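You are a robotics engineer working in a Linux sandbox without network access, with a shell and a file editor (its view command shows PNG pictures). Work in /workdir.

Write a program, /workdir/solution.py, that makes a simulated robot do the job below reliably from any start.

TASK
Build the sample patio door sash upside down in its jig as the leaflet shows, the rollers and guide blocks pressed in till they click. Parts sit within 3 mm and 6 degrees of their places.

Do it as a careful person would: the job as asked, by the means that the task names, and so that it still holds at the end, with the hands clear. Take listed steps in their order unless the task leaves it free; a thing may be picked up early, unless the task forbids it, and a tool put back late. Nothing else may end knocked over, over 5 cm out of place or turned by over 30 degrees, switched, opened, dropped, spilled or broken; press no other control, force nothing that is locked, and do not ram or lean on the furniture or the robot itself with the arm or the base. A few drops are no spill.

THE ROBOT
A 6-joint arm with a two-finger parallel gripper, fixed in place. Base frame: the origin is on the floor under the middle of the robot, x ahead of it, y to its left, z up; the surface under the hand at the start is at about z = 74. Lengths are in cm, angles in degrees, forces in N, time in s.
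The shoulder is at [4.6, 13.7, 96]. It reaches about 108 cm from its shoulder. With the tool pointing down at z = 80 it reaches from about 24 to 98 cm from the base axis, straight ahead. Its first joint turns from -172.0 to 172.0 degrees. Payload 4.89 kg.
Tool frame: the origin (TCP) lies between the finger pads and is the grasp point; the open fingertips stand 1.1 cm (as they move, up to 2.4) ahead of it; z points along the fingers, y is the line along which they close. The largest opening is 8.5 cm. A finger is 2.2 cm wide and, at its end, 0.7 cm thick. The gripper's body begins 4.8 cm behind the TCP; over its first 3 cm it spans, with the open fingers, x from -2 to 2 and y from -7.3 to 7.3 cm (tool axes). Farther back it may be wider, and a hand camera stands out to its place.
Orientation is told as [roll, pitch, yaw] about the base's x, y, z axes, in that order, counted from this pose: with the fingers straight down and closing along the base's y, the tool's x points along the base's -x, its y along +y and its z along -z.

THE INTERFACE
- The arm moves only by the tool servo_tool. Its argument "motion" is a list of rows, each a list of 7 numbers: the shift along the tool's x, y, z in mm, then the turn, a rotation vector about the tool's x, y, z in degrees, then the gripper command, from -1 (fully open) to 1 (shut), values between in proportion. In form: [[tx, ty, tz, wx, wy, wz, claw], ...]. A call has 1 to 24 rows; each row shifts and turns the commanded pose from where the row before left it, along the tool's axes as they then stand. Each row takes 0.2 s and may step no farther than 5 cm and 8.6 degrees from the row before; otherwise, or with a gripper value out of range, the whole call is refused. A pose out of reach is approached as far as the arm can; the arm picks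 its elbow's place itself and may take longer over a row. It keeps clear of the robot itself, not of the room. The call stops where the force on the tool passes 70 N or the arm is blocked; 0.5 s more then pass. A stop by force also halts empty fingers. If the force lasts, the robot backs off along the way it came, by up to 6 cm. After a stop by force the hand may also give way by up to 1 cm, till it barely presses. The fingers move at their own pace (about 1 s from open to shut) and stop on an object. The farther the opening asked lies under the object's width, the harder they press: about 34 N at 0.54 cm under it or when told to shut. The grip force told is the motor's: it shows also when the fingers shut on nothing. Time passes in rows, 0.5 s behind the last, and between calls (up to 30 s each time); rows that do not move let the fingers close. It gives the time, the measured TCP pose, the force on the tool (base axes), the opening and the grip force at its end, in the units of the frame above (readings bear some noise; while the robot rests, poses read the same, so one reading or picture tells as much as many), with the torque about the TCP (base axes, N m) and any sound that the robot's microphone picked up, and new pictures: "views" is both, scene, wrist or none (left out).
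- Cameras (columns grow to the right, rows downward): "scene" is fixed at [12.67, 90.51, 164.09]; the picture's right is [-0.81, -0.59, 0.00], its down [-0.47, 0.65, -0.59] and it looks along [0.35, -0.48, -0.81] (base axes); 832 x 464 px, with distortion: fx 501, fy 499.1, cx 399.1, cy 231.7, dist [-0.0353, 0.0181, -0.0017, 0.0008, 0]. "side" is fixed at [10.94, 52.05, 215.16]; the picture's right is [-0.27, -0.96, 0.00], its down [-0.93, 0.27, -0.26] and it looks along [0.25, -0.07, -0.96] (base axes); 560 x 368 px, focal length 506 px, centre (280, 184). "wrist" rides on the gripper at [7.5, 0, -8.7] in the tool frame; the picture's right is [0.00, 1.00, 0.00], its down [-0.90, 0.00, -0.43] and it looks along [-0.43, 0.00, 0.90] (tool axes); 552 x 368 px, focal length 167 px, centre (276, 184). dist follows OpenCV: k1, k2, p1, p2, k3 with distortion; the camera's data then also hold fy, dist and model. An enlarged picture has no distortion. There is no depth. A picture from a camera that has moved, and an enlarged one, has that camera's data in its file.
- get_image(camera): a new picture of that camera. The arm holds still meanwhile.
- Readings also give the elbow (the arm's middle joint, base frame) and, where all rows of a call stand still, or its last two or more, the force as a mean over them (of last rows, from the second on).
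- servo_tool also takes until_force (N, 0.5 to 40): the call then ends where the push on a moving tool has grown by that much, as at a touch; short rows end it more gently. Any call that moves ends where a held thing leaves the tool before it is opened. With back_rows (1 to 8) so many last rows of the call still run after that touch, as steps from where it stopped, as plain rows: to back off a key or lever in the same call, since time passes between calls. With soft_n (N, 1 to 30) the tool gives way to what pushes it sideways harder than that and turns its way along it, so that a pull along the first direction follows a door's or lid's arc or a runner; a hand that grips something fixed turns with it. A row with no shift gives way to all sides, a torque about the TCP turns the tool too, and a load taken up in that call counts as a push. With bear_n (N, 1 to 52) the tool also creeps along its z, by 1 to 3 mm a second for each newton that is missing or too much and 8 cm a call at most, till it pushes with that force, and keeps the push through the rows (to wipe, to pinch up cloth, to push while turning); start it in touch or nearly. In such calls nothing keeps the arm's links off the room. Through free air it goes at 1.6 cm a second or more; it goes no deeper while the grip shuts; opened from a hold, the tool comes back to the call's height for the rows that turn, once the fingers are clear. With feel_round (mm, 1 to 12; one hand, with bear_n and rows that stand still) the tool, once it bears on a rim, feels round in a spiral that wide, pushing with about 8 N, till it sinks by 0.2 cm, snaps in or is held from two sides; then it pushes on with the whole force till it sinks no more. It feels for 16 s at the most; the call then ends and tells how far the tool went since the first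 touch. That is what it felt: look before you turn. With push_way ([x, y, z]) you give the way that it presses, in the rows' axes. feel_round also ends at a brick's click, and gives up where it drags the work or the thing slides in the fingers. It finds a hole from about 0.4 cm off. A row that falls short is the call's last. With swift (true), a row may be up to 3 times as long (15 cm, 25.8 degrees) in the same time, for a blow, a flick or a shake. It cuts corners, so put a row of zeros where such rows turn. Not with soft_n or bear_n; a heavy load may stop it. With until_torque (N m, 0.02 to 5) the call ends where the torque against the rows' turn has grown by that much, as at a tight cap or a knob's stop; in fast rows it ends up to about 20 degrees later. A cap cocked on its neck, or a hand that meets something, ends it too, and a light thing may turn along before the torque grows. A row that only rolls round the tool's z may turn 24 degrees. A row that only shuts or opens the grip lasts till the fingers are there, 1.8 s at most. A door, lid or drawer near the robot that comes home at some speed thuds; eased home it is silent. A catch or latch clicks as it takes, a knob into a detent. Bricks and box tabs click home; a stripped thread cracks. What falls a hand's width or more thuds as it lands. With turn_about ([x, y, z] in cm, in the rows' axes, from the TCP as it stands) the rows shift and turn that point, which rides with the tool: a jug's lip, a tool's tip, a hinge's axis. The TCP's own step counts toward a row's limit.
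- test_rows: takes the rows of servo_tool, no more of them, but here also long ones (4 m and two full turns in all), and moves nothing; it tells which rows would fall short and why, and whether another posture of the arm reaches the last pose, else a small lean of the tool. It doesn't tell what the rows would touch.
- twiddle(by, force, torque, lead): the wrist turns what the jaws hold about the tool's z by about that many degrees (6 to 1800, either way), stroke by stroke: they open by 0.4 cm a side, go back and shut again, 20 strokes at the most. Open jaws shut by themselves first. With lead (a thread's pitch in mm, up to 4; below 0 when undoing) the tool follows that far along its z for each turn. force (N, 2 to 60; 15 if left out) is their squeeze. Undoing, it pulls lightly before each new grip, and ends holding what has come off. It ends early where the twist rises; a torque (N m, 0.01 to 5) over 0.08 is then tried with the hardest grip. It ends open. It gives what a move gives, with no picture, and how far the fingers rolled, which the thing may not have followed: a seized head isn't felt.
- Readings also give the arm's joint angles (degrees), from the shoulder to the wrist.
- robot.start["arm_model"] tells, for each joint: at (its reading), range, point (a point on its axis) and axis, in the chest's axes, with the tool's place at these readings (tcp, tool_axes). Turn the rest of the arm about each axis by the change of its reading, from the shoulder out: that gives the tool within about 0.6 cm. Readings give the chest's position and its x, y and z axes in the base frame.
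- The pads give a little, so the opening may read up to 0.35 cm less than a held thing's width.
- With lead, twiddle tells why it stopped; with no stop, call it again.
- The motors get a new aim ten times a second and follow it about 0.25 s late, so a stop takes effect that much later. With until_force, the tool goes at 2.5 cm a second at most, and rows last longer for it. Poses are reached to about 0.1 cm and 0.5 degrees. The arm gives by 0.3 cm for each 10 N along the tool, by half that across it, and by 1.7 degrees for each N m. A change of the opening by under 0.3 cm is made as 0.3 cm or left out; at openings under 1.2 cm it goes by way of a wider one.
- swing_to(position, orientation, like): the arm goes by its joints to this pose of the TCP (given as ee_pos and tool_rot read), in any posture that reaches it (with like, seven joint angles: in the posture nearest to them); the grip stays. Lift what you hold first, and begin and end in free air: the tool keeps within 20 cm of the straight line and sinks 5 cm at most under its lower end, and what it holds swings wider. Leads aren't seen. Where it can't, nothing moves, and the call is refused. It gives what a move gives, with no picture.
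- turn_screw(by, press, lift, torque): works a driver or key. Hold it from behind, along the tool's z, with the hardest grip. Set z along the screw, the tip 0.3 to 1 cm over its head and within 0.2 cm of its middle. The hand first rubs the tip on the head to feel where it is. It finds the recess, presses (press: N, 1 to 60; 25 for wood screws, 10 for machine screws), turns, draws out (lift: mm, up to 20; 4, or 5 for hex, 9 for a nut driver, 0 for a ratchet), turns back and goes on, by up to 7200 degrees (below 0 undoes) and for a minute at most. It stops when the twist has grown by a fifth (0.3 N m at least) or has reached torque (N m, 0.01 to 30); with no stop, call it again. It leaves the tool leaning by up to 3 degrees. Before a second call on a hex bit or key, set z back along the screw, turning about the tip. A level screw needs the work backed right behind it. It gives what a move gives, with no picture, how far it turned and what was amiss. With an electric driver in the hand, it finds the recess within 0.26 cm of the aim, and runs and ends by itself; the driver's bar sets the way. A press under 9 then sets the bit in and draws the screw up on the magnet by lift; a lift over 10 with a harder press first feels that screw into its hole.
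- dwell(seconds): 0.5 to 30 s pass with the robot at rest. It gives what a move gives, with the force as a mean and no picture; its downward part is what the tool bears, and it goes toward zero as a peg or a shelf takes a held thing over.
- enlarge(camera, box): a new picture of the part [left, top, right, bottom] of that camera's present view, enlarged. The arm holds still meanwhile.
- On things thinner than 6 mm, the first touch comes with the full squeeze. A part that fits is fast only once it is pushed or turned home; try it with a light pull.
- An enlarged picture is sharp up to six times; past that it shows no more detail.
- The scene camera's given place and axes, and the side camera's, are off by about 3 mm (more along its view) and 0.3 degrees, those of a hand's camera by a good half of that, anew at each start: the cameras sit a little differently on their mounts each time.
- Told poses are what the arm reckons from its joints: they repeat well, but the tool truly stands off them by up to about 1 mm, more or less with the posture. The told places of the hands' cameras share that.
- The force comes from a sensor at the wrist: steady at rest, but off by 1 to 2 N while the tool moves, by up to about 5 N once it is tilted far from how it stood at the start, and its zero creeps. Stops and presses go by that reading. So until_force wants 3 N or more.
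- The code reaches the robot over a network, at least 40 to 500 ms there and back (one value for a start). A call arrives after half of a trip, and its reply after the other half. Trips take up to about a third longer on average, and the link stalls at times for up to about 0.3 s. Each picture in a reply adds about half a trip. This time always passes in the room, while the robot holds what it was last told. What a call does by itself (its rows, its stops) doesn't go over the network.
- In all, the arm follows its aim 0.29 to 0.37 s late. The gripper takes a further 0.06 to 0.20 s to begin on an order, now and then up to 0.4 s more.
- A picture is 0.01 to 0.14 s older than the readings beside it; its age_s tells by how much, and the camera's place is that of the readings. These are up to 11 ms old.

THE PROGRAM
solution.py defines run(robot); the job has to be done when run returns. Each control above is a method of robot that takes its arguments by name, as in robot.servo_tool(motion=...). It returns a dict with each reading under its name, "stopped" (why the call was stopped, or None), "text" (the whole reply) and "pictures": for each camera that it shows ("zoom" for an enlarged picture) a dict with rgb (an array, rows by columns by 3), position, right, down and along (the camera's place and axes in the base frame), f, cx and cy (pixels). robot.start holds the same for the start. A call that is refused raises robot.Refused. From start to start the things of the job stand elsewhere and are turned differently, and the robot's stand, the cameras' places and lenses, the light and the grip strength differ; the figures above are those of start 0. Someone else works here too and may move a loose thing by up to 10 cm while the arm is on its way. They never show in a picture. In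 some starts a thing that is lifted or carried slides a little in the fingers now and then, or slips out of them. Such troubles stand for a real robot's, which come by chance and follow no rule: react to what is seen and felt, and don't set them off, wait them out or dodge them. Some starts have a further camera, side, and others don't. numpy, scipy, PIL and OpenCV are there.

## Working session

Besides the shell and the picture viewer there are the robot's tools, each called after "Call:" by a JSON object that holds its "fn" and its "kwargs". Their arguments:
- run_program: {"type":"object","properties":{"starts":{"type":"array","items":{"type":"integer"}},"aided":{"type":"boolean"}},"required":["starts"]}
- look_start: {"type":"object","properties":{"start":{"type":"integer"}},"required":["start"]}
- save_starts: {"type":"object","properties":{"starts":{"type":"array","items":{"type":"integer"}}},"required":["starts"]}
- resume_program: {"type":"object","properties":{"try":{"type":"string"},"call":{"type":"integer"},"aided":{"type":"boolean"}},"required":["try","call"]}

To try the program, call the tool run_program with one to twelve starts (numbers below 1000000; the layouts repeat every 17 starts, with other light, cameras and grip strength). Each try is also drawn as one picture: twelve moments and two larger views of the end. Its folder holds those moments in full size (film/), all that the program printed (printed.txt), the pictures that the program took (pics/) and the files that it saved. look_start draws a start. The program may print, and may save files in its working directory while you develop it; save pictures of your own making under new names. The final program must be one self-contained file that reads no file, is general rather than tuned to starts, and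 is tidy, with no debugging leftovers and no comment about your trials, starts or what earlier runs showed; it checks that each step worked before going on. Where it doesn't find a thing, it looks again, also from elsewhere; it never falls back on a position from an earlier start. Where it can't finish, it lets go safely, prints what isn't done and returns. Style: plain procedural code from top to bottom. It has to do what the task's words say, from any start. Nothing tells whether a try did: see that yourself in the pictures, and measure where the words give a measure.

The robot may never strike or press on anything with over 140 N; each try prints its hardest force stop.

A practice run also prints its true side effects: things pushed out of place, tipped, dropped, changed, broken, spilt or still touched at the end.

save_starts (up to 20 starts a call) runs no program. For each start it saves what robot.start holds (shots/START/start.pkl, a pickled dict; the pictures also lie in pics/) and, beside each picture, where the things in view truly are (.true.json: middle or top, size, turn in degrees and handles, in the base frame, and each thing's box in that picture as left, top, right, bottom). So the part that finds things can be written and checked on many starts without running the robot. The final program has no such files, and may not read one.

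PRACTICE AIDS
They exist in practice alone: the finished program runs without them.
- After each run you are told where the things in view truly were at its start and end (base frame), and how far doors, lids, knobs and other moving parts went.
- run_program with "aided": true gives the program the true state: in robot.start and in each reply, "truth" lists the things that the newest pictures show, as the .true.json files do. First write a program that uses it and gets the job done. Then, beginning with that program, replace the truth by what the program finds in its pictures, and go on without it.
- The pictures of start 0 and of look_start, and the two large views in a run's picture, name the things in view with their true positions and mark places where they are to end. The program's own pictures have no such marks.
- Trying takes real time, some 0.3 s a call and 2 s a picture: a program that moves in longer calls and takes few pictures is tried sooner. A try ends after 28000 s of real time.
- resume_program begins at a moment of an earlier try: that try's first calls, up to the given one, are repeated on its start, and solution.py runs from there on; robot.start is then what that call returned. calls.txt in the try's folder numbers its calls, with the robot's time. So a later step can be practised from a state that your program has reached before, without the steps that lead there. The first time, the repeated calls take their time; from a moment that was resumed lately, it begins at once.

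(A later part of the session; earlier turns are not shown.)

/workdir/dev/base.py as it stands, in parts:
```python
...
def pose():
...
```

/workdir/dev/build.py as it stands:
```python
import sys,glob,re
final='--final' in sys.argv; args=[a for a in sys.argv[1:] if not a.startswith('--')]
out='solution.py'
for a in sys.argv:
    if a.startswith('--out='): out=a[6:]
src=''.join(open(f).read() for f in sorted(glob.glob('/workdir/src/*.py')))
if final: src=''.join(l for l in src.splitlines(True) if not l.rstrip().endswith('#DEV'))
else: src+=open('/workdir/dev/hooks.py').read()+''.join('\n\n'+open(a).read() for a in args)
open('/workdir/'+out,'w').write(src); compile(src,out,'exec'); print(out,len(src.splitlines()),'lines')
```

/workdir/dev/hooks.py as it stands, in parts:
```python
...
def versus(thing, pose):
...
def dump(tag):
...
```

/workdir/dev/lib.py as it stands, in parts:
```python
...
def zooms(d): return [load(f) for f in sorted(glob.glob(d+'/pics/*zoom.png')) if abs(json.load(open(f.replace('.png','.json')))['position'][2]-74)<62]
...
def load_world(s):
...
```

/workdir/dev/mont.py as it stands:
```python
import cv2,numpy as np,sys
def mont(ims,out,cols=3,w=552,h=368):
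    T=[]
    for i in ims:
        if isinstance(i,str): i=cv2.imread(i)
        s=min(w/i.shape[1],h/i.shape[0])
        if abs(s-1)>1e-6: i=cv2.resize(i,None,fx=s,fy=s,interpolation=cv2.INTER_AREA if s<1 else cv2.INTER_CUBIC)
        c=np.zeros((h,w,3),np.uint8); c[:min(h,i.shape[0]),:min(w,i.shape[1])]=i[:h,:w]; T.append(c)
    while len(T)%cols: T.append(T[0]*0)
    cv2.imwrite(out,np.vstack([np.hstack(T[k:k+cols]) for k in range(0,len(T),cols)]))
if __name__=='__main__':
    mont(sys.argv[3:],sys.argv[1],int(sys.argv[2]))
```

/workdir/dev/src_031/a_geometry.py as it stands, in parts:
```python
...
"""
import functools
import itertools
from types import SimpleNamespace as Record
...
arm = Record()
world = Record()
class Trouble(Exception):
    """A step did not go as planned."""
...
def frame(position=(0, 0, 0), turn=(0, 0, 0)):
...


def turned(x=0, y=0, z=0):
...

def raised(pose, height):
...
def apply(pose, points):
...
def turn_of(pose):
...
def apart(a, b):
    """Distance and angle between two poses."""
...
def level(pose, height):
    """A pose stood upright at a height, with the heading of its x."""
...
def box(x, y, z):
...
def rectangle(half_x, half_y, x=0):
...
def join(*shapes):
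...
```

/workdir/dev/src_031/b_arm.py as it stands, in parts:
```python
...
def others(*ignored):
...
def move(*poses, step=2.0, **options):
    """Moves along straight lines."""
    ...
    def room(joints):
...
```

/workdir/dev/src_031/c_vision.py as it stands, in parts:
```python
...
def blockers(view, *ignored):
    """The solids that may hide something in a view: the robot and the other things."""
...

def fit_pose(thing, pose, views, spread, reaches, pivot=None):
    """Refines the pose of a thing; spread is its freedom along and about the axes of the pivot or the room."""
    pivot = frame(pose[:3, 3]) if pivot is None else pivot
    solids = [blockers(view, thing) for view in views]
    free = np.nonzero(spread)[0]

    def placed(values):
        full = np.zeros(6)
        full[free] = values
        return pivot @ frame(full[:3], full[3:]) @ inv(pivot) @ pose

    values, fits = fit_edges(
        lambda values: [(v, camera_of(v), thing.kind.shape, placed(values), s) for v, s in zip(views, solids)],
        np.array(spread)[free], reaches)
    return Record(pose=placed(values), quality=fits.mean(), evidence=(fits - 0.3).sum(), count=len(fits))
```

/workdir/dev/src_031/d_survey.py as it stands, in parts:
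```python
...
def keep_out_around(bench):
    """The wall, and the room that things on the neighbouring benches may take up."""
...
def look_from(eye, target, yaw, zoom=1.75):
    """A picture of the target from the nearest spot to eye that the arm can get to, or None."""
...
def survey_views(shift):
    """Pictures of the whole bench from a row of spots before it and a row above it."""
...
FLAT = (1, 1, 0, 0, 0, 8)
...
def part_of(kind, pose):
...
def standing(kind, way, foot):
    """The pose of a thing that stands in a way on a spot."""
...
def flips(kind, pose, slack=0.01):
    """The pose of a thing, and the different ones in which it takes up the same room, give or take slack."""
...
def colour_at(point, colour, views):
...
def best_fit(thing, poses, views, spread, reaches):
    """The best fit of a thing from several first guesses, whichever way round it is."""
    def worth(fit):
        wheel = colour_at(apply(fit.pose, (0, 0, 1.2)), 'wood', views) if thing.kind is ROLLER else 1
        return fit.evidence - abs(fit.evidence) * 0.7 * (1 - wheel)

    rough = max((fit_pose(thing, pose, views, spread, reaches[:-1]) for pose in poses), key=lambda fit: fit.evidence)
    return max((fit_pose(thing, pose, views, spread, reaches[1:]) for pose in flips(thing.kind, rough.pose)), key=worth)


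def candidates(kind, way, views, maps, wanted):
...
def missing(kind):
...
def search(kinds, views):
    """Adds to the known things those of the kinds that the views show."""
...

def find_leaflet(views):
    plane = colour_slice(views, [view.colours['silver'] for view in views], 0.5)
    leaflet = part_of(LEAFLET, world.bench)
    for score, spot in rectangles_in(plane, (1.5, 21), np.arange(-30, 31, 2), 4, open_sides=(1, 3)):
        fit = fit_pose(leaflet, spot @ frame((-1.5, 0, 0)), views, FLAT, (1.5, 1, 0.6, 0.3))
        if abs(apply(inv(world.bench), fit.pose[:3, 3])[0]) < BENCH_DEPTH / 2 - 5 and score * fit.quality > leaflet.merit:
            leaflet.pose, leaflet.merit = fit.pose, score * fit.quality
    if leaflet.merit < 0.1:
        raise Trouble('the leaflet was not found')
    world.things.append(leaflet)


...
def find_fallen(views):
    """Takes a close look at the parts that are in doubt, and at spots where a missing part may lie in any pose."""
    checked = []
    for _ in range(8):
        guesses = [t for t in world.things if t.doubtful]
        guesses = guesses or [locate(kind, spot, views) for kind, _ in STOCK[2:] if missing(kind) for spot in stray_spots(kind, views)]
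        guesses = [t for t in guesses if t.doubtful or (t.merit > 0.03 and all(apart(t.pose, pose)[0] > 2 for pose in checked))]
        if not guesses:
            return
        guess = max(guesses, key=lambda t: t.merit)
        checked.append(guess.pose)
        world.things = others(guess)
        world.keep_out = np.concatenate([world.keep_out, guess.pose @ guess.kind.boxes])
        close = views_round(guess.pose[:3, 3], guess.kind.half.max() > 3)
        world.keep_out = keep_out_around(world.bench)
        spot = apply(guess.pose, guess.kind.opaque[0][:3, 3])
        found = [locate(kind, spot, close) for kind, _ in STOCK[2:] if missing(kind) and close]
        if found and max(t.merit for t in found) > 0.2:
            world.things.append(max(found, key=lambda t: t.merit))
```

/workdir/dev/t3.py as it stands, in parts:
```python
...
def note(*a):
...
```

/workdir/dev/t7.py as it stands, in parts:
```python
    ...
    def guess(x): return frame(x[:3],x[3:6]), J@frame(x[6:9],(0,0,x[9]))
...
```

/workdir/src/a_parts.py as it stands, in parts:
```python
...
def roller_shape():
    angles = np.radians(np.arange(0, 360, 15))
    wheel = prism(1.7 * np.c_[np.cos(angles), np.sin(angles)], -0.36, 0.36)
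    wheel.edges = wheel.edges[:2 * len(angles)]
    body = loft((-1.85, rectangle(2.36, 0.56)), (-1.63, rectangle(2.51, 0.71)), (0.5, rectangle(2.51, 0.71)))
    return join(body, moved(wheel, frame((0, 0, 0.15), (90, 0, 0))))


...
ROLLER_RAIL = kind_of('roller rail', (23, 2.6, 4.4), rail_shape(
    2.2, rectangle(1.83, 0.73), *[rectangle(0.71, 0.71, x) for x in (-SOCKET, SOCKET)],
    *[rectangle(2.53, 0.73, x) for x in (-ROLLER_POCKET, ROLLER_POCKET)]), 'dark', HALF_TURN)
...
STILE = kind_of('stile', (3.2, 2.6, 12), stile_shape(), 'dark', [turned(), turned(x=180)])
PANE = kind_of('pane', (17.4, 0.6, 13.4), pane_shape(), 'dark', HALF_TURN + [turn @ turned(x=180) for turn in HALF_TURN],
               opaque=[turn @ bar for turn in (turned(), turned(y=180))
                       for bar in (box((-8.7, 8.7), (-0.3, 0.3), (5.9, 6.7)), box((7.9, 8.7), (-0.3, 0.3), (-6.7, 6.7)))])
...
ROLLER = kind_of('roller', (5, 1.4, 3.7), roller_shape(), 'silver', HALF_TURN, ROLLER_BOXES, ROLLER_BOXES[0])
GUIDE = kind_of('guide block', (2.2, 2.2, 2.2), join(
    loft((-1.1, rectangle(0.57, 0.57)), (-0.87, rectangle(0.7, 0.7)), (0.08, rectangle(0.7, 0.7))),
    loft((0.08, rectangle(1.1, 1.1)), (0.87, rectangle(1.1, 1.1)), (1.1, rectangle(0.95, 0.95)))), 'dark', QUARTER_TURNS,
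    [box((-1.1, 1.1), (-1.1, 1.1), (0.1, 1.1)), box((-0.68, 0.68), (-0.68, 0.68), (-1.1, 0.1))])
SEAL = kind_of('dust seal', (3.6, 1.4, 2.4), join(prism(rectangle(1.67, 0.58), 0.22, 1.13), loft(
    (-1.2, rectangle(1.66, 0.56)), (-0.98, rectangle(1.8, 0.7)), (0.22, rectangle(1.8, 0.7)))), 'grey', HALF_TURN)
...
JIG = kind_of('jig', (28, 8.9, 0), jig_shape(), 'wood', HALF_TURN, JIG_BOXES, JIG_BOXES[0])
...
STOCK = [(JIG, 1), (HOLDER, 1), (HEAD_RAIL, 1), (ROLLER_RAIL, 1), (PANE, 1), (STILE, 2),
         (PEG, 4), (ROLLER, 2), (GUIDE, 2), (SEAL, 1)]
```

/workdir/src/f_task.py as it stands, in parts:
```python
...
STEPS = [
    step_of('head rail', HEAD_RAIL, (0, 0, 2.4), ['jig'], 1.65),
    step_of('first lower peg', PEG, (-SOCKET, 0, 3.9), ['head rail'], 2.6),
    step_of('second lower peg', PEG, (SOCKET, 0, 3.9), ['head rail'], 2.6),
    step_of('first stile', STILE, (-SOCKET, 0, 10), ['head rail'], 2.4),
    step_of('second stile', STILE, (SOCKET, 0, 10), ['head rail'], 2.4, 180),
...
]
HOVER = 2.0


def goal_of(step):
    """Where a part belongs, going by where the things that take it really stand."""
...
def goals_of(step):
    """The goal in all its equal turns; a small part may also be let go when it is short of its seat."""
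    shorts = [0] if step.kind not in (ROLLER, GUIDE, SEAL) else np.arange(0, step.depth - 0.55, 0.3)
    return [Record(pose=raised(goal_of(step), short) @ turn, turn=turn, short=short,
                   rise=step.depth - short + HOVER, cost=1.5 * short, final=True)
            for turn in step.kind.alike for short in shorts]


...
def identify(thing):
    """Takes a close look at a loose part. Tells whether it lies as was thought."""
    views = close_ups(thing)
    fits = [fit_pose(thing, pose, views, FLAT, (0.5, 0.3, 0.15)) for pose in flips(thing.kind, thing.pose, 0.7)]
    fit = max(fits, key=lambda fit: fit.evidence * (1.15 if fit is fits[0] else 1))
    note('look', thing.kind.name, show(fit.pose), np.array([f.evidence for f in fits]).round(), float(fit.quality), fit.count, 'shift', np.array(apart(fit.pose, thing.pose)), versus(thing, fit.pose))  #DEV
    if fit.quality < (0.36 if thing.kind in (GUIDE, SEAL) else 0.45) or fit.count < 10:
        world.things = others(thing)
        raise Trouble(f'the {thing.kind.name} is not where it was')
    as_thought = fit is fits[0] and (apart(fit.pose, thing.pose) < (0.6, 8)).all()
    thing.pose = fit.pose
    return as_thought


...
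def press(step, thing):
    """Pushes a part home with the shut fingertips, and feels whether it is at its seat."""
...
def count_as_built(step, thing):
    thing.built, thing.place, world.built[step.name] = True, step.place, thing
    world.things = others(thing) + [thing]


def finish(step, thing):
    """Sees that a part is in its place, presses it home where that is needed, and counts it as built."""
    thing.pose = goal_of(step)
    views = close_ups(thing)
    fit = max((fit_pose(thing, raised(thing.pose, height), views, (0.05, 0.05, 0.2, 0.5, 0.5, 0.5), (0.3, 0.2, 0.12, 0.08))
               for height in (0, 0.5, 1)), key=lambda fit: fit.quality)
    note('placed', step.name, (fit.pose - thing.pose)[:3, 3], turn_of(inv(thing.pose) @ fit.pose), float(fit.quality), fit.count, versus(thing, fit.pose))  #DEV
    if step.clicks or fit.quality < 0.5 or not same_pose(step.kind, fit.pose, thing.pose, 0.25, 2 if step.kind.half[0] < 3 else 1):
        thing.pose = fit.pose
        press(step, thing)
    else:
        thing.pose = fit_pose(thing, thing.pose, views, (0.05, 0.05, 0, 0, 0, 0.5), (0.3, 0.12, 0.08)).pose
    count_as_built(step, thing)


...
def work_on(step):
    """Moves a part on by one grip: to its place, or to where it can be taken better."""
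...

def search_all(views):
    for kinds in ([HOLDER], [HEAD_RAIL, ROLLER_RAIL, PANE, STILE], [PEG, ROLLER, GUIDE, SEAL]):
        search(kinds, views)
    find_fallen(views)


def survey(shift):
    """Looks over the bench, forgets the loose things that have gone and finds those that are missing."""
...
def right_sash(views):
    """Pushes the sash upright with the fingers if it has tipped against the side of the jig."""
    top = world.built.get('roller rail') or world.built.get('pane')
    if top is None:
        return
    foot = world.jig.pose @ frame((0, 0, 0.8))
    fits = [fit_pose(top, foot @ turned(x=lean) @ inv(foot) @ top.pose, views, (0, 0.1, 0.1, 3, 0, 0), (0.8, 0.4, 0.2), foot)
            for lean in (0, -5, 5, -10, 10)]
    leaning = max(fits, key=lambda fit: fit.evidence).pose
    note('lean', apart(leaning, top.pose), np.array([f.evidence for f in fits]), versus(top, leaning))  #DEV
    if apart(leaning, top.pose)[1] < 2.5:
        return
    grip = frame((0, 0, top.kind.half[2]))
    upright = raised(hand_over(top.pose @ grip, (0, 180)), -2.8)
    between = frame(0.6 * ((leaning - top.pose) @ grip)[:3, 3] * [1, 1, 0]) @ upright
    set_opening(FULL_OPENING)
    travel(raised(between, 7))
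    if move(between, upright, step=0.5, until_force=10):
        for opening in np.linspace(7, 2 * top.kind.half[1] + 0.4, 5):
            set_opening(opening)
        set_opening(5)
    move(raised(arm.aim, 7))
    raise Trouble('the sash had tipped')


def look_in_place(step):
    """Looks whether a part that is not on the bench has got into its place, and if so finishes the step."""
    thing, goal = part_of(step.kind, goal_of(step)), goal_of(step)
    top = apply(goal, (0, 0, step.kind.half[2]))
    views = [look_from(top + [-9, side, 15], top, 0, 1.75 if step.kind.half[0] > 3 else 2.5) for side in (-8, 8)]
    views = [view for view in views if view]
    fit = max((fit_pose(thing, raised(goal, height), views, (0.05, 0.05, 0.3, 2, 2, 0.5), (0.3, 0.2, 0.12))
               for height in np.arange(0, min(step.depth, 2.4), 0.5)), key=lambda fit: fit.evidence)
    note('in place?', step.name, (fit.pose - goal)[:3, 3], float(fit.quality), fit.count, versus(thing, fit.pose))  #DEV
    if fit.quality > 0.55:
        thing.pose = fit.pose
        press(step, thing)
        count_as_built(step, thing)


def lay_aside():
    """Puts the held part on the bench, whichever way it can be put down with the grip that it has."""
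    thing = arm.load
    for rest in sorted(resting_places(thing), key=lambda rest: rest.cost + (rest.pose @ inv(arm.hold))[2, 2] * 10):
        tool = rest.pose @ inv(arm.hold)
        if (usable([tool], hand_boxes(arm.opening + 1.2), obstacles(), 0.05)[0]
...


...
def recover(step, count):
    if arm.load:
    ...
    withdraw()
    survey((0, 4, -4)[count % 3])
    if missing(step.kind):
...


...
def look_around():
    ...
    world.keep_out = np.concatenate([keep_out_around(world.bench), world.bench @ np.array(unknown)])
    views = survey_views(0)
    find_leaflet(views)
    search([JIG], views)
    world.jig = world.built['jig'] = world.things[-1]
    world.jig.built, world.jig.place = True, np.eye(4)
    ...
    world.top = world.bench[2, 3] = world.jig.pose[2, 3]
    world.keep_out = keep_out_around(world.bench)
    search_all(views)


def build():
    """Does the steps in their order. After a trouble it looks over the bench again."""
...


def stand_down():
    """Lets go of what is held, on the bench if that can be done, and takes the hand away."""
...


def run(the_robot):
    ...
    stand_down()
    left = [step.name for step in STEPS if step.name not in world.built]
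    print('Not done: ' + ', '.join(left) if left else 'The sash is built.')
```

View /tmp/a.png

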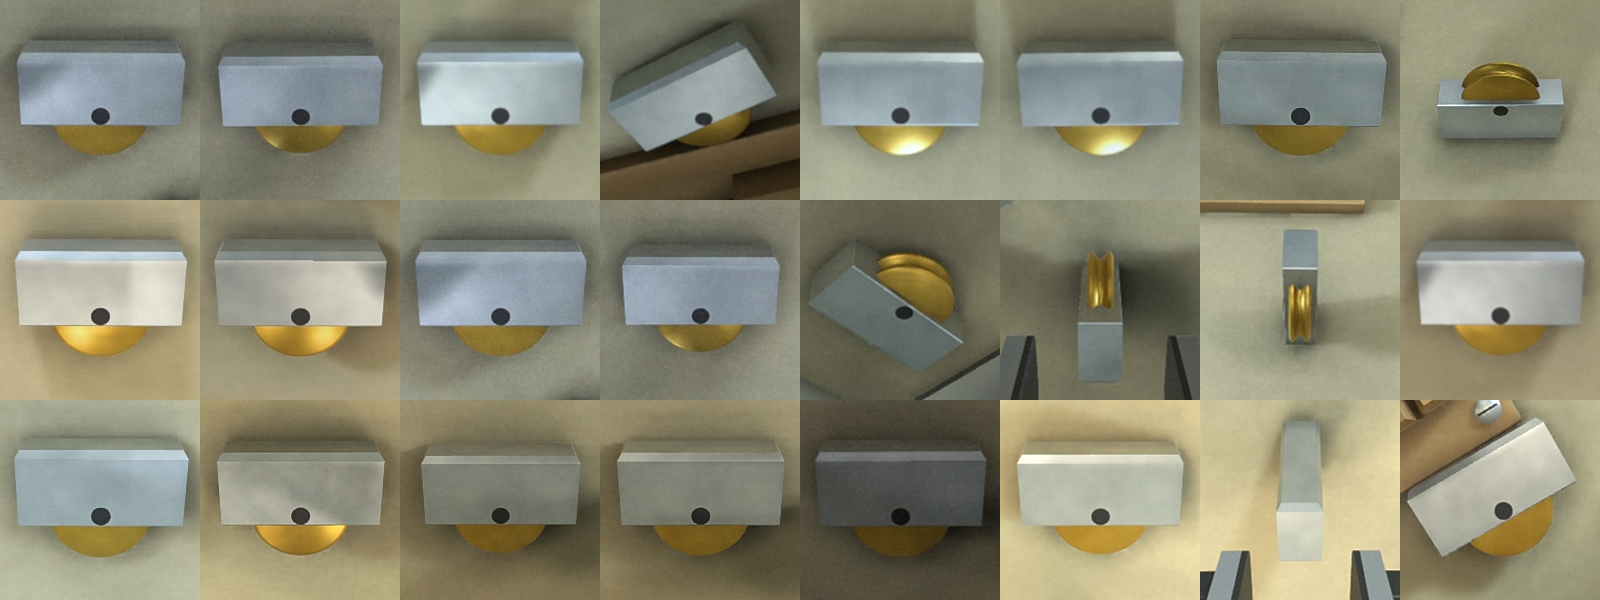

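```bash
cd /workdir && python3 - <<'E'
p='src/a_parts.py'; s=open(p).read()
s=s.replace("(0.5, rectangle(2.51, 0.71)))","(0.54, rectangle(2.51, 0.71)))")
open(p,'w').write(s)

p='src/c_vision.py'; s=open(p).read()
s=s.replace('''def fit_pose(thing, pose, views, spread, reaches, pivot=None):
    """Refines the pose of a thing; spread is its freedom along and about the axes of the pivot or the room."""
    pivot = frame(pose[:3, 3]) if pivot is None else pivot
    solids = [blockers(view, thing) for view in views]
''','''def fit_pose(thing, pose, views, spread, reaches, pivot=None, masks=()):
    """Refines the pose of a thing; spread is its freedom along and about the axes of the pivot or the room.

    Edges inside the masks, which are boxes, are left out.
    """
    pivot = frame(pose[:3, 3]) if pivot is None else pivot
    solids = [[*blockers(view, thing), *map(solid_of, masks)] for view in views]
''')
open(p,'w').write(s)

p='src/d_survey.py'; s=open(p).read()
s=s.replace('''    if leaflet.merit < 0.1:
        raise Trouble('the leaflet was not found')
    world.things.append(leaflet)
''','''    return [leaflet] if leaflet.merit > 0.1 else []
''').replace('''def find_leaflet(views):
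''','''def find_leaflet(views):
    """The leaflet in a list, which is empty if the views do not show it."""
''')
s=s.replace('''        world.keep_out = np.concatenate([world.keep_out, guess.pose @ guess.kind.boxes])
''','''        unseen = box((-24, 24), (-42, 42), (0, 14 if missing(STILE) or missing(PANE) else 4))
        world.keep_out = np.array([*world.keep_out, *guess.pose @ guess.kind.boxes, world.bench @ unseen])
''')
s=s.replace('''        if found and max(t.merit for t in found) > 0.2:
            world.things.append(max(found, key=lambda t: t.merit))
''','''        best = max(found, key=lambda t: t.merit, default=None)
        if best and best.merit > (0.12 if best.quality > 0.5 else 0.2):
            world.things.append(best)
''')
open(p,'w').write(s)

p='src/f_task.py'; s=open(p).read()
s=s.replace("if fit.quality < (0.36 if thing.kind in (GUIDE, SEAL) else 0.45) or fit.count < 10:","if fit.quality < (0.45 if thing.kind.half.max() > 3 else 0.38) or fit.count < 10:")
s=s.replace("""HOVER = 2.0
""","""FITTINGS = [step for step in STEPS if step.bases == ['roller rail']]
HOVER = 2.0
""")
s=s.replace("shorts = [0] if step.kind not in (ROLLER, GUIDE, SEAL) else np.arange(0, step.depth - 0.55, 0.3)","shorts = np.arange(0, step.depth - 0.55, 0.3) if step.name in FITTINGS else [0]")
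s=s.replace("FITTINGS = [step for step in STEPS if step.bases == ['roller rail']]","FITTINGS = {step.name: step for step in STEPS if step.bases == ['roller rail']}")
s=s.replace('''def finish(step, thing):
''','''def side_views(spot):
    """Two pictures of a spot on the sash from the robot's side, which show how high things stand."""
    views = [look_from(spot + world.bench[:3, :3] @ [-18, side, 12], spot, 0) for side in (-9, 9)]
    return [view for view in views if view]


def fit_in_place(step, thing, views, heights):
    """Fits a part at some heights over its seat, by the edges that an empty place would not show as well."""
    goal = goal_of(step)
    mouth = goal @ box((-13, 13), (-2, 2), (-20, min(step.depth, 2.6) + 0.25 - step.kind.half[2]))
    fit = max((fit_pose(thing, raised(goal, height), views, (0.05, 0.05, 0.1, 0.5, 0.5, 0.5), (0.3, 0.2, 0.12), masks=[mouth])
               for height in heights), key=lambda fit: fit.evidence)
    note('in place?', step.name, (fit.pose - goal)[:3, 3], turn_of(inv(goal) @ fit.pose), float(fit.quality), fit.count, versus(thing, fit.pose))  #DEV
    return fit


def check_fittings():
    """Looks whether the sash stands upright with all that was put into its roller rail at its seat."""
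    views = side_views(apply(world.built['roller rail'].pose, (0, 0, ROLLER_RAIL.half[2])))
    right_sash(views)
    for name in [name for name in FITTINGS if name in world.built]:
        thing = world.built[name]
        fit = fit_in_place(FITTINGS[name], thing, views, [0])
        if views and (fit.quality < 0.5 or fit.pose[2, 3] > thing.pose[2, 3] + 0.25):
            world.things = others(world.built.pop(name))
            raise Trouble(f'the {name} is not at its seat')


def finish(step, thing):
''')
s=s.replace('''    thing.built, thing.place, world.built[step.name] = True, step.place, thing
    world.things = others(thing) + [thing]
''','''    """Counts a step as done. A fitting that gave no click is looked at from the side."""
    thing.built, thing.place, world.built[step.name] = True, step.place, thing
    world.things = others(thing) + [thing]
    if step.name in FITTINGS and not (step.clicks and arm.snapped):
        check_fittings()
''')
a=s.index('def look_in_place(step):'); b=s.index('def lay_aside():')
s=s[:a]+'''def look_in_place(step):
    """Looks whether a part that is not on the bench has got into its place, and if so finishes the step."""
    thing = part_of(step.kind, goal_of(step))
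    views = side_views(apply(thing.pose, (0, 0, step.kind.half[2])))
    fit = fit_in_place(step, thing, views, np.arange(0, min(step.depth, 2.4), 0.4))
    if fit.quality > 0.5:
        thing.pose, arm.snapped = fit.pose, False
        press(step, thing)
        count_as_built(step, thing)


'''+s[b:]
a=s.index("    views = survey_views(0)\n    find_leaflet"); b=s.index("    world.jig = world.built['jig']")
s=s[:a]+'''    for shift in SURVEY_SHIFTS:
        views = survey_views(shift)
        world.things = find_leaflet(views)
        if world.things:
            search([JIG], views)
        if not missing(JIG):
            break
    else:
        raise Trouble('the leaflet and the jig were not found')
'''+s[b:]
s=s.replace("""    world.keep_out = keep_out_around(world.bench)
    search_all(views)
""","""    world.keep_out = keep_out_around(world.bench)
    search_all(views)
    world.upset = any(missing(kind) for kind, _ in STOCK)
""")
s=s.replace("survey((0, 4, -4)[count % 3])","survey(SURVEY_SHIFTS[count % 3])")
s=s.replace("""def search_all(views):""","""SURVEY_SHIFTS = (0, 4, -4)


def search_all(views):""")
a=s.index('def build():'); b=s.index('def stand_down():')
s=s[:a]+'''def steps_left():
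    return [step for step in STEPS if step.name not in world.built]


def build():
    """Does the steps in their order. After a trouble it looks over the bench again."""
    turns, troubles = collections.Counter(), collections.Counter()
    while steps_left():
        step = steps_left()[0]
        turns[step.name] += 1
        if turns[step.name] > 30 or troubles[step.name] > 7:
            raise Trouble(f'the {step.name} could not be brought to its place')
        try:
            if world.upset:
                recover(step, troubles[step.name] - 1)
                world.upset = False
            else:
                work_on(step)
        except Trouble as trouble:
            print(f'At the {step.name}: {trouble}.')
            note('TROUBLE', trouble)  #DEV
            troubles[step.name] += 1
            world.upset = True
        dump(step.name + ' built' * (step.name in world.built) + ' upset' * world.upset)  #DEV


'''+s[b:]
s=s.replace("""    left = [step.name for step in STEPS if step.name not in world.built]
    print('Not done: ' + ', '.join(left) if left else 'The sash is built.')""","""    print('Not done: ' + ', '.join(step.name for step in steps_left()) if steps_left() else 'The sash is built.')""")
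open(p,'w').write(s)
p='src/a_geometry.py'; s=open(p).read()
s=s.replace("import functools\n","import collections\nimport functools\n")
open(p,'w').write(s)
E
python3 dev/build.py && sed -n 1,30p dev/t3.py
```

```text
solution.py 1917 lines
exec(open('/workdir/dev/lib.py').read())
_note=note
def note(*a):
    if a[0]=='calibration' or VERB: _note(*a)
VERB='-v' in sys.argv
for s in [int(a) for a in sys.argv[1:] if a!='-v']:
    load_world(s); bench=world.bench; world.things=[]; arm.mount_error=np.eye(4); world.top=74.; bench[2,3]=74
    V=zooms(glob.glob(f'/workdir/runs/01[67]_start{s}')[0]); S=V[:-4]
    S=with_colours(S); find_fallen=lambda v:None
    find_leaflet(S); search([JIG],S); world.jig=world.things[-1]; world.jig.built=True
    calibrate(V); world.top=world.jig.pose[2,3]; bench[2,3]=world.top
    search_all(S); world.truth=[dict(t,centre=np.array(t['centre'])) for t in truth(s)]
    bad=[(k.name,'missing') for k,_ in STOCK if missing(k)]
    for t in world.things:
        c=[u for u in world.truth if u['name']==_TN.get(t.kind.name)]
        if not c or t.kind is HOLDER: continue
        u=min(c,key=lambda u:norm(u['centre']-t.pose[:3,3])); e=norm(u['centre']-t.pose[:3,3]); dy=(np.degrees(np.arctan2(t.pose[1,0],t.pose[0,0]))-u['yaw'])
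        per=90 if t.kind in (PEG,GUIDE) else 360 if t.kind is STILE else 180
        dy=(dy+per/2)%per-per/2; up=t.pose[2,2]
        if e>.3 or abs(dy)>4 or (t.kind in (GUIDE,SEAL,HEAD_RAIL,ROLLER_RAIL) and up<.9) or t.quality<.6: bad.append('%s e%.2f yaw%.0f up%.1f q%.2f'%(t.kind.name,e,dy,up,t.quality))
    print(s,show(world.jig.pose),bad,flush=True)
```

```bash
cd /workdir && python3 - <<'E'
p='src/f_task.py'; s=open(p).read()
s=s.replace('''    views = side_views(apply(world.built['roller rail'].pose, (0, 0, ROLLER_RAIL.half[2])))
    right_sash(views)
''','''    top = apply(world.built['roller rail'].pose, (0, 0, ROLLER_RAIL.half[2]))
    views = side_views(top)
    if right_sash(views):
        views = side_views(top)
''')
s=s.replace('''    views = survey_views(shift)
    right_sash(views)
''','''    views = survey_views(shift)
    if right_sash(views):
        raise Trouble('the sash had tipped')
''')
s=s.replace('''against the side of the jig."""
    top = world.built.get('roller rail') or world.built.get('pane')
    if top is None:
        return
''','''against the side of the jig. Tells whether it had."""
    top = world.built.get('roller rail') or world.built.get('pane')
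    if top is None:
        return False
''')
s=s.replace('''    if apart(leaning, top.pose)[1] < 2.5:
        return
''','''    if apart(leaning, top.pose)[1] < 2.5:
        return False
''')
s=s.replace('''    move(raised(arm.aim, 7))
    raise Trouble('the sash had tipped')
''','''    move(raised(arm.aim, 7))
    return True
''')
open(p,'w').write(s)
E
sed -i 's/find_leaflet(S); search/world.things=find_leaflet(S); search/' dev/t3.py; python3 dev/build.py; (python3 dev/t3.py 0 1 2 3 4 5 6 7 8 > /tmp/t3a.txt 2>&1 &) ; python3 dev/t3.py 9 10 11 12 13 14 15 16 2>&1 | grep -v calibration; sleep 20; grep -v calibration /tmp/t3a.txt
```

```text
solution.py 1920 lines
9 [63.5  37.52 73.98] [ 0.  0. 90.] ['dust seal e0.05 yaw-0 up-1.0 q0.66']
10 [68.49 37.61 73.96] [ 0.  0. 90.] ['dust seal e0.11 yaw-0 up-1.0 q0.67']
11 [68.42 42.52 73.96] [ 0.  0. 90.] []
12 [68.52 37.58 73.99] [ 0.  0. 90.] ['dust seal e0.13 yaw-2 up-1.0 q0.67']
13 [68.49 47.52 73.98] [ 0.  0. 90.] []
14 [63.45 37.5  73.95] [ 0.   0.  90.1] []
15 [78.51 32.51 73.99] [ 0.   0.  89.9] []
16 [63.58 37.52 73.98] [ 0.  0. 90.] ['dust seal e0.11 yaw-1 up-1.0 q0.72']
0 [58.65 42.54 73.99] [ 0.  0. 90.] []
1 [58.51 47.39 74.  ] [ 0.  0. 90.] ['dust seal e0.19 yaw0 up-1.0 q0.70']
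2 [63.52 32.61 73.94] [ 0.   0.  90.1] []
3 [73.52 32.55 73.93] [ 0.  0. 90.] []
4 [63.49 37.61 74.01] [ 0.  0. 90.] []
5 [73.54 47.57 73.95] [ 0.  0. 90.] []
6 [58.48 42.44 73.99] [ 0.  0. 90.] ['dust seal e0.04 yaw-0 up-1.0 q0.73']
7 [63.46 32.52 73.96] [ 0.  0. 90.] ['corner peg e0.08 yaw-0 up1.0 q0.59']
8 [73.42 37.58 73.99] [ 0.  0. 90.] []
```

```bash
cd /workdir && cat > /tmp/t.py <<'E'
exec(open('/workdir/dev/lib.py').read())
for s in range(17):
    load_world(s); V=zooms(glob.glob(f'/workdir/runs/01[67]_start{s}')[0])[:-4]
    out=[]
    for t in world.things:
        if t.kind in (SEAL,GUIDE):
            P=standing(t.kind,turned(),level(t.pose,world.top))
            out.append(np.array([fit_pose(t,p,V,FLAT,(0.35,0.2)).evidence for p in flips(t.kind,P)]).round())
    print(s,*out)
E
python3 /tmp/t.py
```

```text
0 [80. 14. 44. 53. 38. 42.] [56. -4. 23. 26. 25. 20.] [36. 28.]
1 [77.  8. 34. 44. 40. 33.] [63.  3. 29. 32. 29. 25.] [40. 45.]
2 [55. -5. 26. 21. 16. 16.] [76. -1. 36. 41. 34. 31.] [47. 39.]
3 [82.  7. 41. 45. 43. 42.] [95. 90.] [63.  1. 21. 26. 26. 26.]
4 [59.  2. 28. 23. 21. 20.] [76. 11. 33. 40. 43. 31.] [72. 68.]
5 [56.  1. 14. 21. 16. 12.] [50. -1. 15. 26. 16. 15.] [69. 67.]
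6 [92. 20. 38. 58. 55. 41.] [94. 18. 50. 60. 53. 39.] [48. 55.]
7 [75. -0. 37. 31. 26. 33.] [72. -8. 31. 33. 23. 18.] [35. 35.]
8 [72. 12. 34. 41. 44. 34.] [62. -0. 17. 22. 25. 21.] [68. 56.]
9 [62.  4. 26. 27. 23. 18.] [54.  6. 27. 31. 29. 24.] [45. 49.]
10 [58.  1. 26. 30. 20. 16.] [80.  4. 43. 43. 30. 30.] [88. 90.]
11 [61.  6. 31. 31. 33. 31.] [63. 12. 33. 41. 41. 33.] [65. 50.]
12 [57.  3. 20. 22. 19. 21.] [62.  9. 27. 23. 23. 19.] [48. 50.]
13 [68.  8. 29. 23. 23. 29.] [57.  6. 28. 36. 28. 27.] [43. 41.]
14 [56. -4. 19. 19. 14. 15.] [66. -6. 30. 35. 28. 24.] [42. 40.]
15 [71.  7. 28. 34. 30. 28.] [57. 10. 28. 26. 23. 28.] [82. 79.]
16 [81. 16. 37. 45. 51. 36.] [80. 10. 35. 49. 53. 41.] [60. 65.]
```

```bash
cd /workdir && python3 - <<'E'
p='src/d_survey.py'; s=open(p).read()
s=s.replace('''    """The best fit of a thing from several first guesses, whichever way round it is."""
    def worth(fit):
        wheel = colour_at(apply(fit.pose, (0, 0, 1.2)), 'wood', views) if thing.kind is ROLLER else 1
        return fit.evidence - abs(fit.evidence) * 0.7 * (1 - wheel)
''','''    """The best fit of a thing from several first guesses, whichever way round it is.

    A roller's wheel has to show its colour. The seal looks much the same upside down, which is the less likely way.
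    """
    def worth(fit):
        wheel = colour_at(apply(fit.pose, (0, 0, 1.2)), 'wood', views) if thing.kind is ROLLER else 1
        inverted = thing.kind is SEAL and fit.pose[2, 2] < -0.5
        return fit.evidence - abs(fit.evidence) * (0.7 * (1 - wheel) + 0.22 * inverted)
''')
open(p,'w').write(s)
E
python3 dev/build.py
```

```text
solution.py 1924 lines
```

Call:
{"fn": "run_program", "kwargs": {"starts": [51,52,53,54,55,56,57,58], "aided": true}}

```text
start 51: the program ran to its end; ended at 892 s after 455 calls; force stops 0; side effects: none; picture: runs/035_start51/film.png
truly, at the start (base frame, cm): head rail middle [45.9, 69.7, 75.6], turned -92.0 degrees; corner peg middle [51.0, 71.7, 76.5], turned 2.0 degrees; corner peg middle [50.3, 53.8, 76.5], turned 32.0 degrees; corner peg middle [41.0, 56.9, 76.5], turned -129.0 degrees; corner peg middle [64.7, 80.7, 76.5], turned 114.0 degrees; sash stile middle [62.5, 19.0, 80.0], turned -43.0 degrees; sash stile middle [67.4, 34.1, 80.0], turned 73.0 degrees; acrylic pane middle [57.2, 67.4, 81.5], turned -90.0 degrees; roller rail middle [43.3, 39.2, 76.2], turned -97.0 degrees; dust seal middle [43.3, 3.6, 75.2], turned -63.0 degrees; sash roller middle [48.5, 21.9, 74.7], turned -135.0 degrees; guide block middle [64.1, 24.6, 75.1], turned 112.0 degrees; sash roller middle [78.2, 35.8, 74.7], turned -90.0 degrees; guide block middle [49.2, 15.1, 75.1], turned 136.0 degrees; track brush middle [63.7, -10.3, 78.3], turned -90.0 degrees; oil bottle middle [67.0, -4.3, 78.9], turned -90.0 degrees
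truly, at the end (base frame, cm): head rail middle [58.5, 42.5, 76.4], turned -90.0 degrees; corner peg middle [58.5, 32.6, 89.9], turned 0.0 degrees; corner peg middle [58.5, 52.4, 77.9], turned 0.0 degrees; corner peg middle [58.5, 32.5, 77.9], turned 180.0 degrees; corner peg middle [58.5, 52.4, 89.9], turned 0.0 degrees; sash stile middle [58.5, 52.4, 84.0], turned -90.0 degrees; sash stile middle [58.5, 32.6, 84.0], turned 90.0 degrees; acrylic pane middle [58.5, 42.5, 83.9], turned -90.0 degrees; roller rail middle [58.5, 42.5, 92.2], turned -90.0 degrees; dust seal middle [58.5, 42.5, 94.4], turned -91.0 degrees; sash roller middle [58.6, 48.0, 93.9], turned 89.0 degrees; guide block middle [58.5, 32.6, 94.3], turned 90.0 degrees; sash roller middle [58.5, 37.0, 93.9], turned 89.0 degrees; guide block middle [58.6, 52.4, 94.3], turned -91.0 degrees; leaflet middle [76.4, 61.9, 88.7], turned -90.0 degrees; pane holder middle [57.4, 67.4, 75.5], turned -90.0 degrees
At the first roller: the roller slipped out of the fingers.
The sash is built.

start 52: the program ran to its end; ended at 720 s after 354 calls; force stops 0; side effects: none; picture: runs/035_start52/film.png
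truly, at the start (base frame, cm): head rail middle [50.6, 76.7, 75.6], turned 83.0 degrees; corner peg middle [45.1, 73.8, 76.5], turned -115.0 degrees; corner peg middle [57.6, 78.8, 76.5], turned 100.0 degrees; corner peg middle [45.3, 49.2, 76.5], turned -143.0 degrees; corner peg middle [53.1, 40.8, 76.5], turned 173.0 degrees; sash stile middle [50.4, 47.7, 80.0], turned 116.0 degrees; sash stile middle [70.0, 20.8, 80.0], turned 102.0 degrees; acrylic pane middle [64.1, 74.6, 81.5], turned -94.0 degrees; roller rail middle [44.1, 34.2, 76.2], turned -95.0 degrees; dust seal middle [78.2, 17.4, 75.2], turned -78.0 degrees; sash roller middle [49.4, 16.3, 74.7], turned 65.0 degrees; guide block middle [73.5, 36.6, 75.1], turned 131.0 degrees; sash roller middle [57.1, 17.3, 74.7], turned -7.0 degrees; guide block middle [58.2, 26.0, 75.1], turned 56.0 degrees
truly, at the end (base frame, cm): head rail middle [58.5, 47.6, 76.4], turned -90.0 degrees; corner peg middle [58.5, 57.5, 77.9], turned -90.0 degrees; corner peg middle [58.4, 37.7, 89.9], turned 90.0 degrees; corner peg middle [58.5, 57.5, 89.9], turned 180.0 degrees; corner peg middle [58.4, 37.7, 77.9], turned -179.0 degrees; sash stile middle [58.4, 37.7, 84.0], turned 91.0 degrees; sash stile middle [58.5, 57.5, 84.0], turned -90.0 degrees; acrylic pane middle [58.5, 47.6, 83.9], turned -90.0 degrees; roller rail middle [58.5, 47.6, 92.2], turned -90.0 degrees; dust seal middle [58.4, 47.6, 94.4], turned -90.0 degrees; sash roller middle [58.5, 42.1, 93.9], turned 90.0 degrees; guide block middle [58.5, 57.5, 94.3], turned -180.0 degrees; sash roller middle [58.5, 53.1, 93.9], turned 90.0 degrees; guide block middle [58.5, 37.7, 94.3], turned 90.0 degrees; leaflet middle [76.1, 64.2, 88.7], turned -91.0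 degrees; pane holder middle [64.4, 74.6, 75.5], turned -95.0 degrees
The sash is built.

start 53: the program ran to its end; ended at 785 s after 403 calls; force stops 0; side effects: none; picture: runs/035_start53/film.png
truly, at the start (base frame, cm): head rail middle [49.1, 61.5, 75.6], turned -95.0 degrees; corner peg middle [55.2, 72.3, 76.5], turned 9.0 degrees; corner peg middle [54.3, 58.7, 76.5], turned 31.0 degrees; corner peg middle [63.0, 56.3, 76.5], turned 113.0 degrees; corner peg middle [72.2, 71.6, 76.5], turned -40.0 degrees; sash stile middle [53.8, 13.1, 80.0], turned -12.0 degrees; sash stile middle [71.7, 31.4, 80.0], turned -172.0 degrees; acrylic pane middle [70.4, 60.0, 81.5], turned -80.0 degrees; roller rail middle [51.9, 32.7, 76.2], turned -81.0 degrees; dust seal middle [59.1, -5.5, 75.2], turned -7.0 degrees; sash roller middle [79.4, 5.3, 74.7], turned 124.0 degrees; guide block middle [59.1, 3.0, 75.1], turned -162.0 degrees; sash roller middle [72.8, 25.7, 74.7], turned 7.0 degrees; guide block middle [74.1, 16.1, 75.1], turned -135.0 degrees; oil bottle middle [72.0, -14.3, 78.9], turned -90.0 degrees; track brush middle [68.7, -20.3, 78.3], turned -90.0 degrees
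truly, at the end (base frame, cm): head rail middle [63.5, 32.5, 76.4], turned -90.0 degrees; corner peg middle [63.6, 22.6, 77.9], turned -90.0 degrees; corner peg middle [63.5, 42.5, 77.9], turned 0.0 degrees; corner peg middle [63.5, 22.7, 89.9], turned 90.0 degrees; corner peg middle [63.6, 42.5, 89.9], turned 0.0 degrees; sash stile middle [63.5, 42.5, 84.0], turned -90.0 degrees; sash stile middle [63.5, 22.6, 84.0], turned 90.0 degrees; acrylic pane middle [63.5, 32.5, 83.9], turned -90.0 degrees; roller rail middle [63.6, 32.6, 92.2], turned -90.0 degrees; dust seal middle [63.6, 32.5, 94.4], turned 90.0 degrees; sash roller middle [63.6, 38.1, 93.9], turned 90.0 degrees; guide block middle [63.6, 42.5, 94.3], turned 180.0 degrees; sash roller middle [63.6, 27.1, 93.9], turned 89.0 degrees; guide block middle [63.5, 22.7, 94.3], turned 180.0 degrees; leaflet middle [82.9, 52.5, 88.7], turned -90.0 degrees; pane holder middle [70.7, 60.0, 75.5], turned -80.0 degrees
At the first guide block: the guide block is not where it was.
The sash is built.

start 54: the program ran to its end; ended at 898 s after 375 calls; force stops 0; side effects: none; picture: runs/035_start54/film.png
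truly, at the start (base frame, cm): head rail middle [58.8, 56.7, 75.6], turned 114.0 degrees; corner peg middle [70.7, 63.6, 76.5], turned -122.0 degrees; corner peg middle [71.5, 55.5, 76.5], turned 103.0 degrees; corner peg middle [83.6, 52.6, 76.5], turned -9.0 degrees; corner peg middle [53.5, 39.1, 76.5], turned -105.0 degrees; sash stile middle [68.5, 8.3, 80.0], turned 175.0 degrees; sash stile middle [69.9, 14.2, 80.0], turned -145.0 degrees; acrylic pane middle [78.6, 62.2, 81.5], turned -89.0 degrees; roller rail middle [60.2, 30.4, 76.2], turned -81.0 degrees; dust seal middle [91.7, 24.9, 75.2], turned -89.0 degrees; sash roller middle [68.9, -2.2, 74.7], turned -1.0 degrees; guide block middle [68.0, 21.8, 75.1], turned -170.0 degrees; sash roller middle [81.0, 12.1, 74.7], turned -113.0 degrees; guide block middle [59.9, 16.0, 75.1], turned -91.0 degrees
truly, at the end (base frame, cm): head rail middle [73.5, 32.6, 76.4], turned 90.0 degrees; corner peg middle [73.6, 22.7, 89.9], turned -90.0 degrees; corner peg middle [73.5, 42.4, 77.9], turned 91.0 degrees; corner peg middle [73.6, 42.4, 89.9], turned -90.0 degrees; corner peg middle [73.6, 22.7, 77.9], turned 179.0 degrees; sash stile middle [73.6, 22.7, 84.0], turned 89.0 degrees; sash stile middle [73.6, 42.4, 84.0], turned -89.0 degrees; acrylic pane middle [73.6, 32.5, 83.9], turned -90.0 degrees; roller rail middle [73.6, 32.6, 92.2], turned -90.0 degrees; dust seal middle [73.6, 32.6, 94.4], turned -90.0 degrees; sash roller middle [73.6, 27.1, 93.9], turned 90.0 degrees; guide block middle [73.6, 42.5, 94.3], turned -180.0 degrees; sash roller middle [73.6, 38.1, 93.9], turned 91.0 degrees; guide block middle [73.6, 22.7, 94.3], turned -90.0 degrees; leaflet middle [93.1, 52.7, 88.7], turned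 -89.0 degrees; pane holder middle [78.9, 62.2, 75.5], turned -89.0 degrees
The sash is built.

start 55: the program ran to its end; ended at 806 s after 390 calls; force stops 0; side effects: none; picture: runs/035_start55/film.png
truly, at the start (base frame, cm): head rail middle [49.0, 65.0, 75.6], turned -90.0 degrees; corner peg middle [54.5, 54.0, 76.5], turned 97.0 degrees; corner peg middle [49.1, 44.4, 76.5], turned 99.0 degrees; corner peg middle [54.3, 49.4, 76.5], turned 150.0 degrees; corner peg middle [53.1, 66.3, 76.5], turned -58.0 degrees; sash stile middle [54.5, 0.2, 80.0], turned -97.0 degrees; sash stile middle [62.5, 11.9, 80.0], turned 66.0 degrees; acrylic pane middle [67.5, 68.9, 81.5], turned -92.0 degrees; roller rail middle [52.2, 30.0, 76.2], turned -77.0 degrees; dust seal middle [76.3, 19.9, 75.2], turned -165.0 degrees; sash roller middle [64.5, 19.1, 74.7], turned -144.0 degrees; guide block middle [53.6, 11.9, 75.1], turned -152.0 degrees; sash roller middle [47.6, 12.6, 74.7], turned 57.0 degrees; guide block middle [80.9, 25.0, 75.1], turned -139.0 degrees
truly, at the end (base frame, cm): head rail middle [63.5, 37.5, 76.4], turned -90.0 degrees; corner peg middle [63.5, 47.4, 77.9], turned 90.0 degrees; corner peg middle [63.6, 27.5, 77.9], turned 90.0 degrees; corner peg middle [63.6, 47.3, 89.9], turned 180.0 degrees; corner peg middle [63.5, 27.5, 89.9], turned -90.0 degrees; sash stile middle [63.5, 47.3, 84.0], turned -90.0 degrees; sash stile middle [63.5, 27.5, 84.0], turned 91.0 degrees; acrylic pane middle [63.5, 37.4, 83.9], turned -90.0 degrees; roller rail middle [63.6, 37.4, 92.2], turned -90.0 degrees; dust seal middle [63.6, 37.5, 94.4], turned -90.0 degrees; sash roller middle [63.6, 42.9, 93.9], turned 90.0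 degrees; guide block middle [63.6, 27.5, 94.3], turned -179.0 degrees; sash roller middle [63.6, 31.9, 93.9], turned 90.0 degrees; guide block middle [63.6, 47.3, 94.3], turned -91.0 degrees; leaflet middle [81.9, 53.6, 88.7], turned -95.0 degrees
At the first guide block: the guide block is not where it was.
The sash is built.

start 56: the program ran to its end; ended at 808 s after 393 calls; force stops 0; side effects: none; picture: runs/035_start56/film.png
truly, at the start (base frame, cm): head rail middle [61.8, 73.2, 75.6], turned -101.0 degrees; corner peg middle [55.6, 82.4, 76.5], turned 109.0 degrees; corner peg middle [81.6, 46.6, 76.5], turned -62.0 degrees; corner peg middle [65.9, 47.5, 76.5], turned 75.0 degrees; corner peg middle [69.6, 73.7, 76.5], turned 47.0 degrees; sash stile middle [89.2, 27.3, 80.0], turned 130.0 degrees; sash stile middle [77.2, 28.8, 80.0], turned 128.0 degrees; acrylic pane middle [78.9, 72.7, 81.5], turned -115.0 degrees; roller rail middle [60.5, 44.8, 76.2], turned -96.0 degrees; dust seal middle [81.9, 39.3, 75.2], turned -156.0 degrees; sash roller middle [68.0, 13.0, 74.7], turned 34.0 degrees; guide block middle [66.2, 21.8, 75.1], turned -43.0 degrees; sash roller middle [59.3, 26.2, 74.7], turned 113.0 degrees; guide block middle [73.8, 20.9, 75.1], turned 26.0 degrees
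truly, at the end (base frame, cm): head rail middle [73.5, 47.5, 76.4], turned -90.0 degrees; corner peg middle [73.4, 57.5, 89.9], turned 90.0 degrees; corner peg middle [73.5, 37.7, 77.9], turned -89.0 degrees; corner peg middle [73.5, 57.5, 77.9], turned 90.0 degrees; corner peg middle [73.5, 37.7, 89.9], turned 90.0 degrees; sash stile middle [73.5, 57.4, 84.0], turned -90.0 degrees; sash stile middle [73.5, 37.7, 84.0], turned 91.0 degrees; acrylic pane middle [73.5, 47.5, 83.9], turned -90.0 degrees; roller rail middle [73.5, 47.5, 92.2], turned -90.0 degrees; dust seal middle [73.5, 47.5, 94.4], turned -90.0 degrees; sash roller middle [73.5, 42.0, 93.9], turned 90.0 degrees; guide block middle [73.4, 57.4, 94.3], turned 1.0 degrees; sash roller middle [73.5, 53.0, 93.9], turned 90.0 degrees; guide block middle [73.5, 37.6, 94.3], turned 0.0 degrees; leaflet middle [93.2, 66.9, 88.7], turned -89.0 degrees; pane holder middle [79.1, 72.6, 75.5], turned -115.0 degrees
At the head rail: the head rail is not where it was.
The sash is built.

start 57: the program ran to its end; ended at 971 s after 531 calls; force stops 0; side effects: none; picture: runs/035_start57/film.png
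truly, at the start (base frame, cm): head rail middle [47.5, 74.9, 75.6], turned -84.0 degrees; corner peg middle [47.2, 60.1, 76.5], turned -117.0 degrees; corner peg middle [40.4, 77.6, 76.5], turned -114.0 degrees; corner peg middle [64.5, 59.1, 76.5], turned -169.0 degrees; corner peg middle [41.0, 42.3, 76.5], turned -74.0 degrees; sash stile middle [46.9, 9.2, 80.0], turned -61.0 degrees; sash stile middle [51.9, 31.1, 80.0], turned -68.0 degrees; acrylic pane middle [56.5, 67.0, 81.5], turned -70.0 degrees; roller rail middle [40.7, 58.0, 76.2], turned 83.0 degrees; dust seal middle [63.8, 9.3, 75.2], turned -57.0 degrees; sash roller middle [56.3, 19.6, 74.7], turned 113.0 degrees; guide block middle [65.9, 26.6, 75.1], turned -149.0 degrees; sash roller middle [69.3, 19.8, 74.7], turned -93.0 degrees; guide block middle [72.5, 34.4, 75.1], turned -122.0 degrees; oil bottle middle [67.0, -4.3, 78.9], turned -90.0 degrees
truly, at the end (base frame, cm): head rail middle [58.5, 42.5, 76.4], turned -90.0 degrees; corner peg middle [58.6, 32.6, 77.9], turned -90.0 degrees; corner peg middle [58.5, 52.4, 77.9], turned 0.0 degrees; corner peg middle [58.5, 32.6, 89.9], turned 90.0 degrees; corner peg middle [58.5, 52.4, 89.9], turned -90.0 degrees; sash stile middle [58.5, 52.4, 84.0], turned -90.0 degrees; sash stile middle [58.6, 32.6, 84.0], turned 91.0 degrees; acrylic pane middle [58.5, 42.5, 83.9], turned -90.0 degrees; roller rail middle [58.5, 42.5, 92.2], turned 90.0 degrees; dust seal middle [58.5, 42.5, 94.4], turned -89.0 degrees; sash roller middle [58.5, 37.0, 93.9], turned 90.0 degrees; guide block middle [58.5, 32.6, 94.3], turned -91.0 degrees; sash roller middle [58.5, 48.0, 93.9], turned 90.0 degrees; guide block middle [58.5, 52.4, 94.3], turned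 -90.0 degrees; leaflet middle [76.0, 62.3, 88.7], turned -93.0 degrees; pane holder middle [56.8, 67.1, 75.5], turned -70.0 degrees
At the second stile: the stile slipped out of the fingers.
At the second upper peg: the corner peg slipped out of the fingers.
At the first guide block: the guide block slipped out of the fingers.
At the dust seal: the dust seal slipped out of the fingers.
The sash is built.

start 58: the program ran to its end; ended at 759 s after 371 calls; force stops 0; side effects: none; picture: runs/035_start58/film.png
truly, at the start (base frame, cm): head rail middle [50.1, 59.4, 75.6], turned -87.0 degrees; corner peg middle [55.9, 55.6, 76.5], turned -33.0 degrees; corner peg middle [55.6, 64.6, 76.5], turned 164.0 degrees; corner peg middle [55.6, 38.6, 76.5], turned -144.0 degrees; corner peg middle [54.3, 43.8, 76.5], turned 27.0 degrees; sash stile middle [48.3, 21.2, 80.0], turned 82.0 degrees; sash stile middle [47.8, 4.9, 80.0], turned 86.0 degrees; acrylic pane middle [68.7, 60.0, 81.5], turned -90.0 degrees; roller rail middle [54.2, 21.8, 76.2], turned -86.0 degrees; dust seal middle [67.1, -4.7, 75.2], turned 165.0 degrees; sash roller middle [47.5, 14.9, 74.7], turned -167.0 degrees; guide block middle [76.5, 17.8, 75.1], turned 139.0 degrees; sash roller middle [70.0, 7.9, 74.7], turned 115.0 degrees; guide block middle [72.0, 15.9, 75.1], turned 159.0 degrees
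truly, at the end (base frame, cm): head rail middle [63.5, 32.6, 76.4], turned -90.0 degrees; corner peg middle [63.5, 22.7, 89.9], turned -90.0 degrees; corner peg middle [63.5, 42.5, 89.9], turned 180.0 degrees; corner peg middle [63.5, 22.7, 77.9], turned 180.0 degrees; corner peg middle [63.5, 42.5, 77.9], turned 0.0 degrees; sash stile middle [63.5, 22.8, 84.0], turned 90.0 degrees; sash stile middle [63.5, 42.5, 84.0], turned -90.0 degrees; acrylic pane middle [63.5, 32.7, 83.9], turned -90.0 degrees; roller rail middle [63.5, 32.6, 92.2], turned -90.0 degrees; dust seal middle [63.5, 32.6, 94.4], turned -90.0 degrees; sash roller middle [63.5, 27.1, 93.9], turned 89.0 degrees; guide block middle [63.5, 22.7, 94.3], turned 179.0 degrees; sash roller middle [63.5, 38.1, 93.9], turned 90.0 degrees; guide block middle [63.5, 42.5, 94.3], turned 179.0 degrees; leaflet middle [81.7, 53.0, 88.7], turned -94.0 degrees; pane holder middle [69.0, 60.0, 75.5], turned -90.0 degrees
The sash is built.
```

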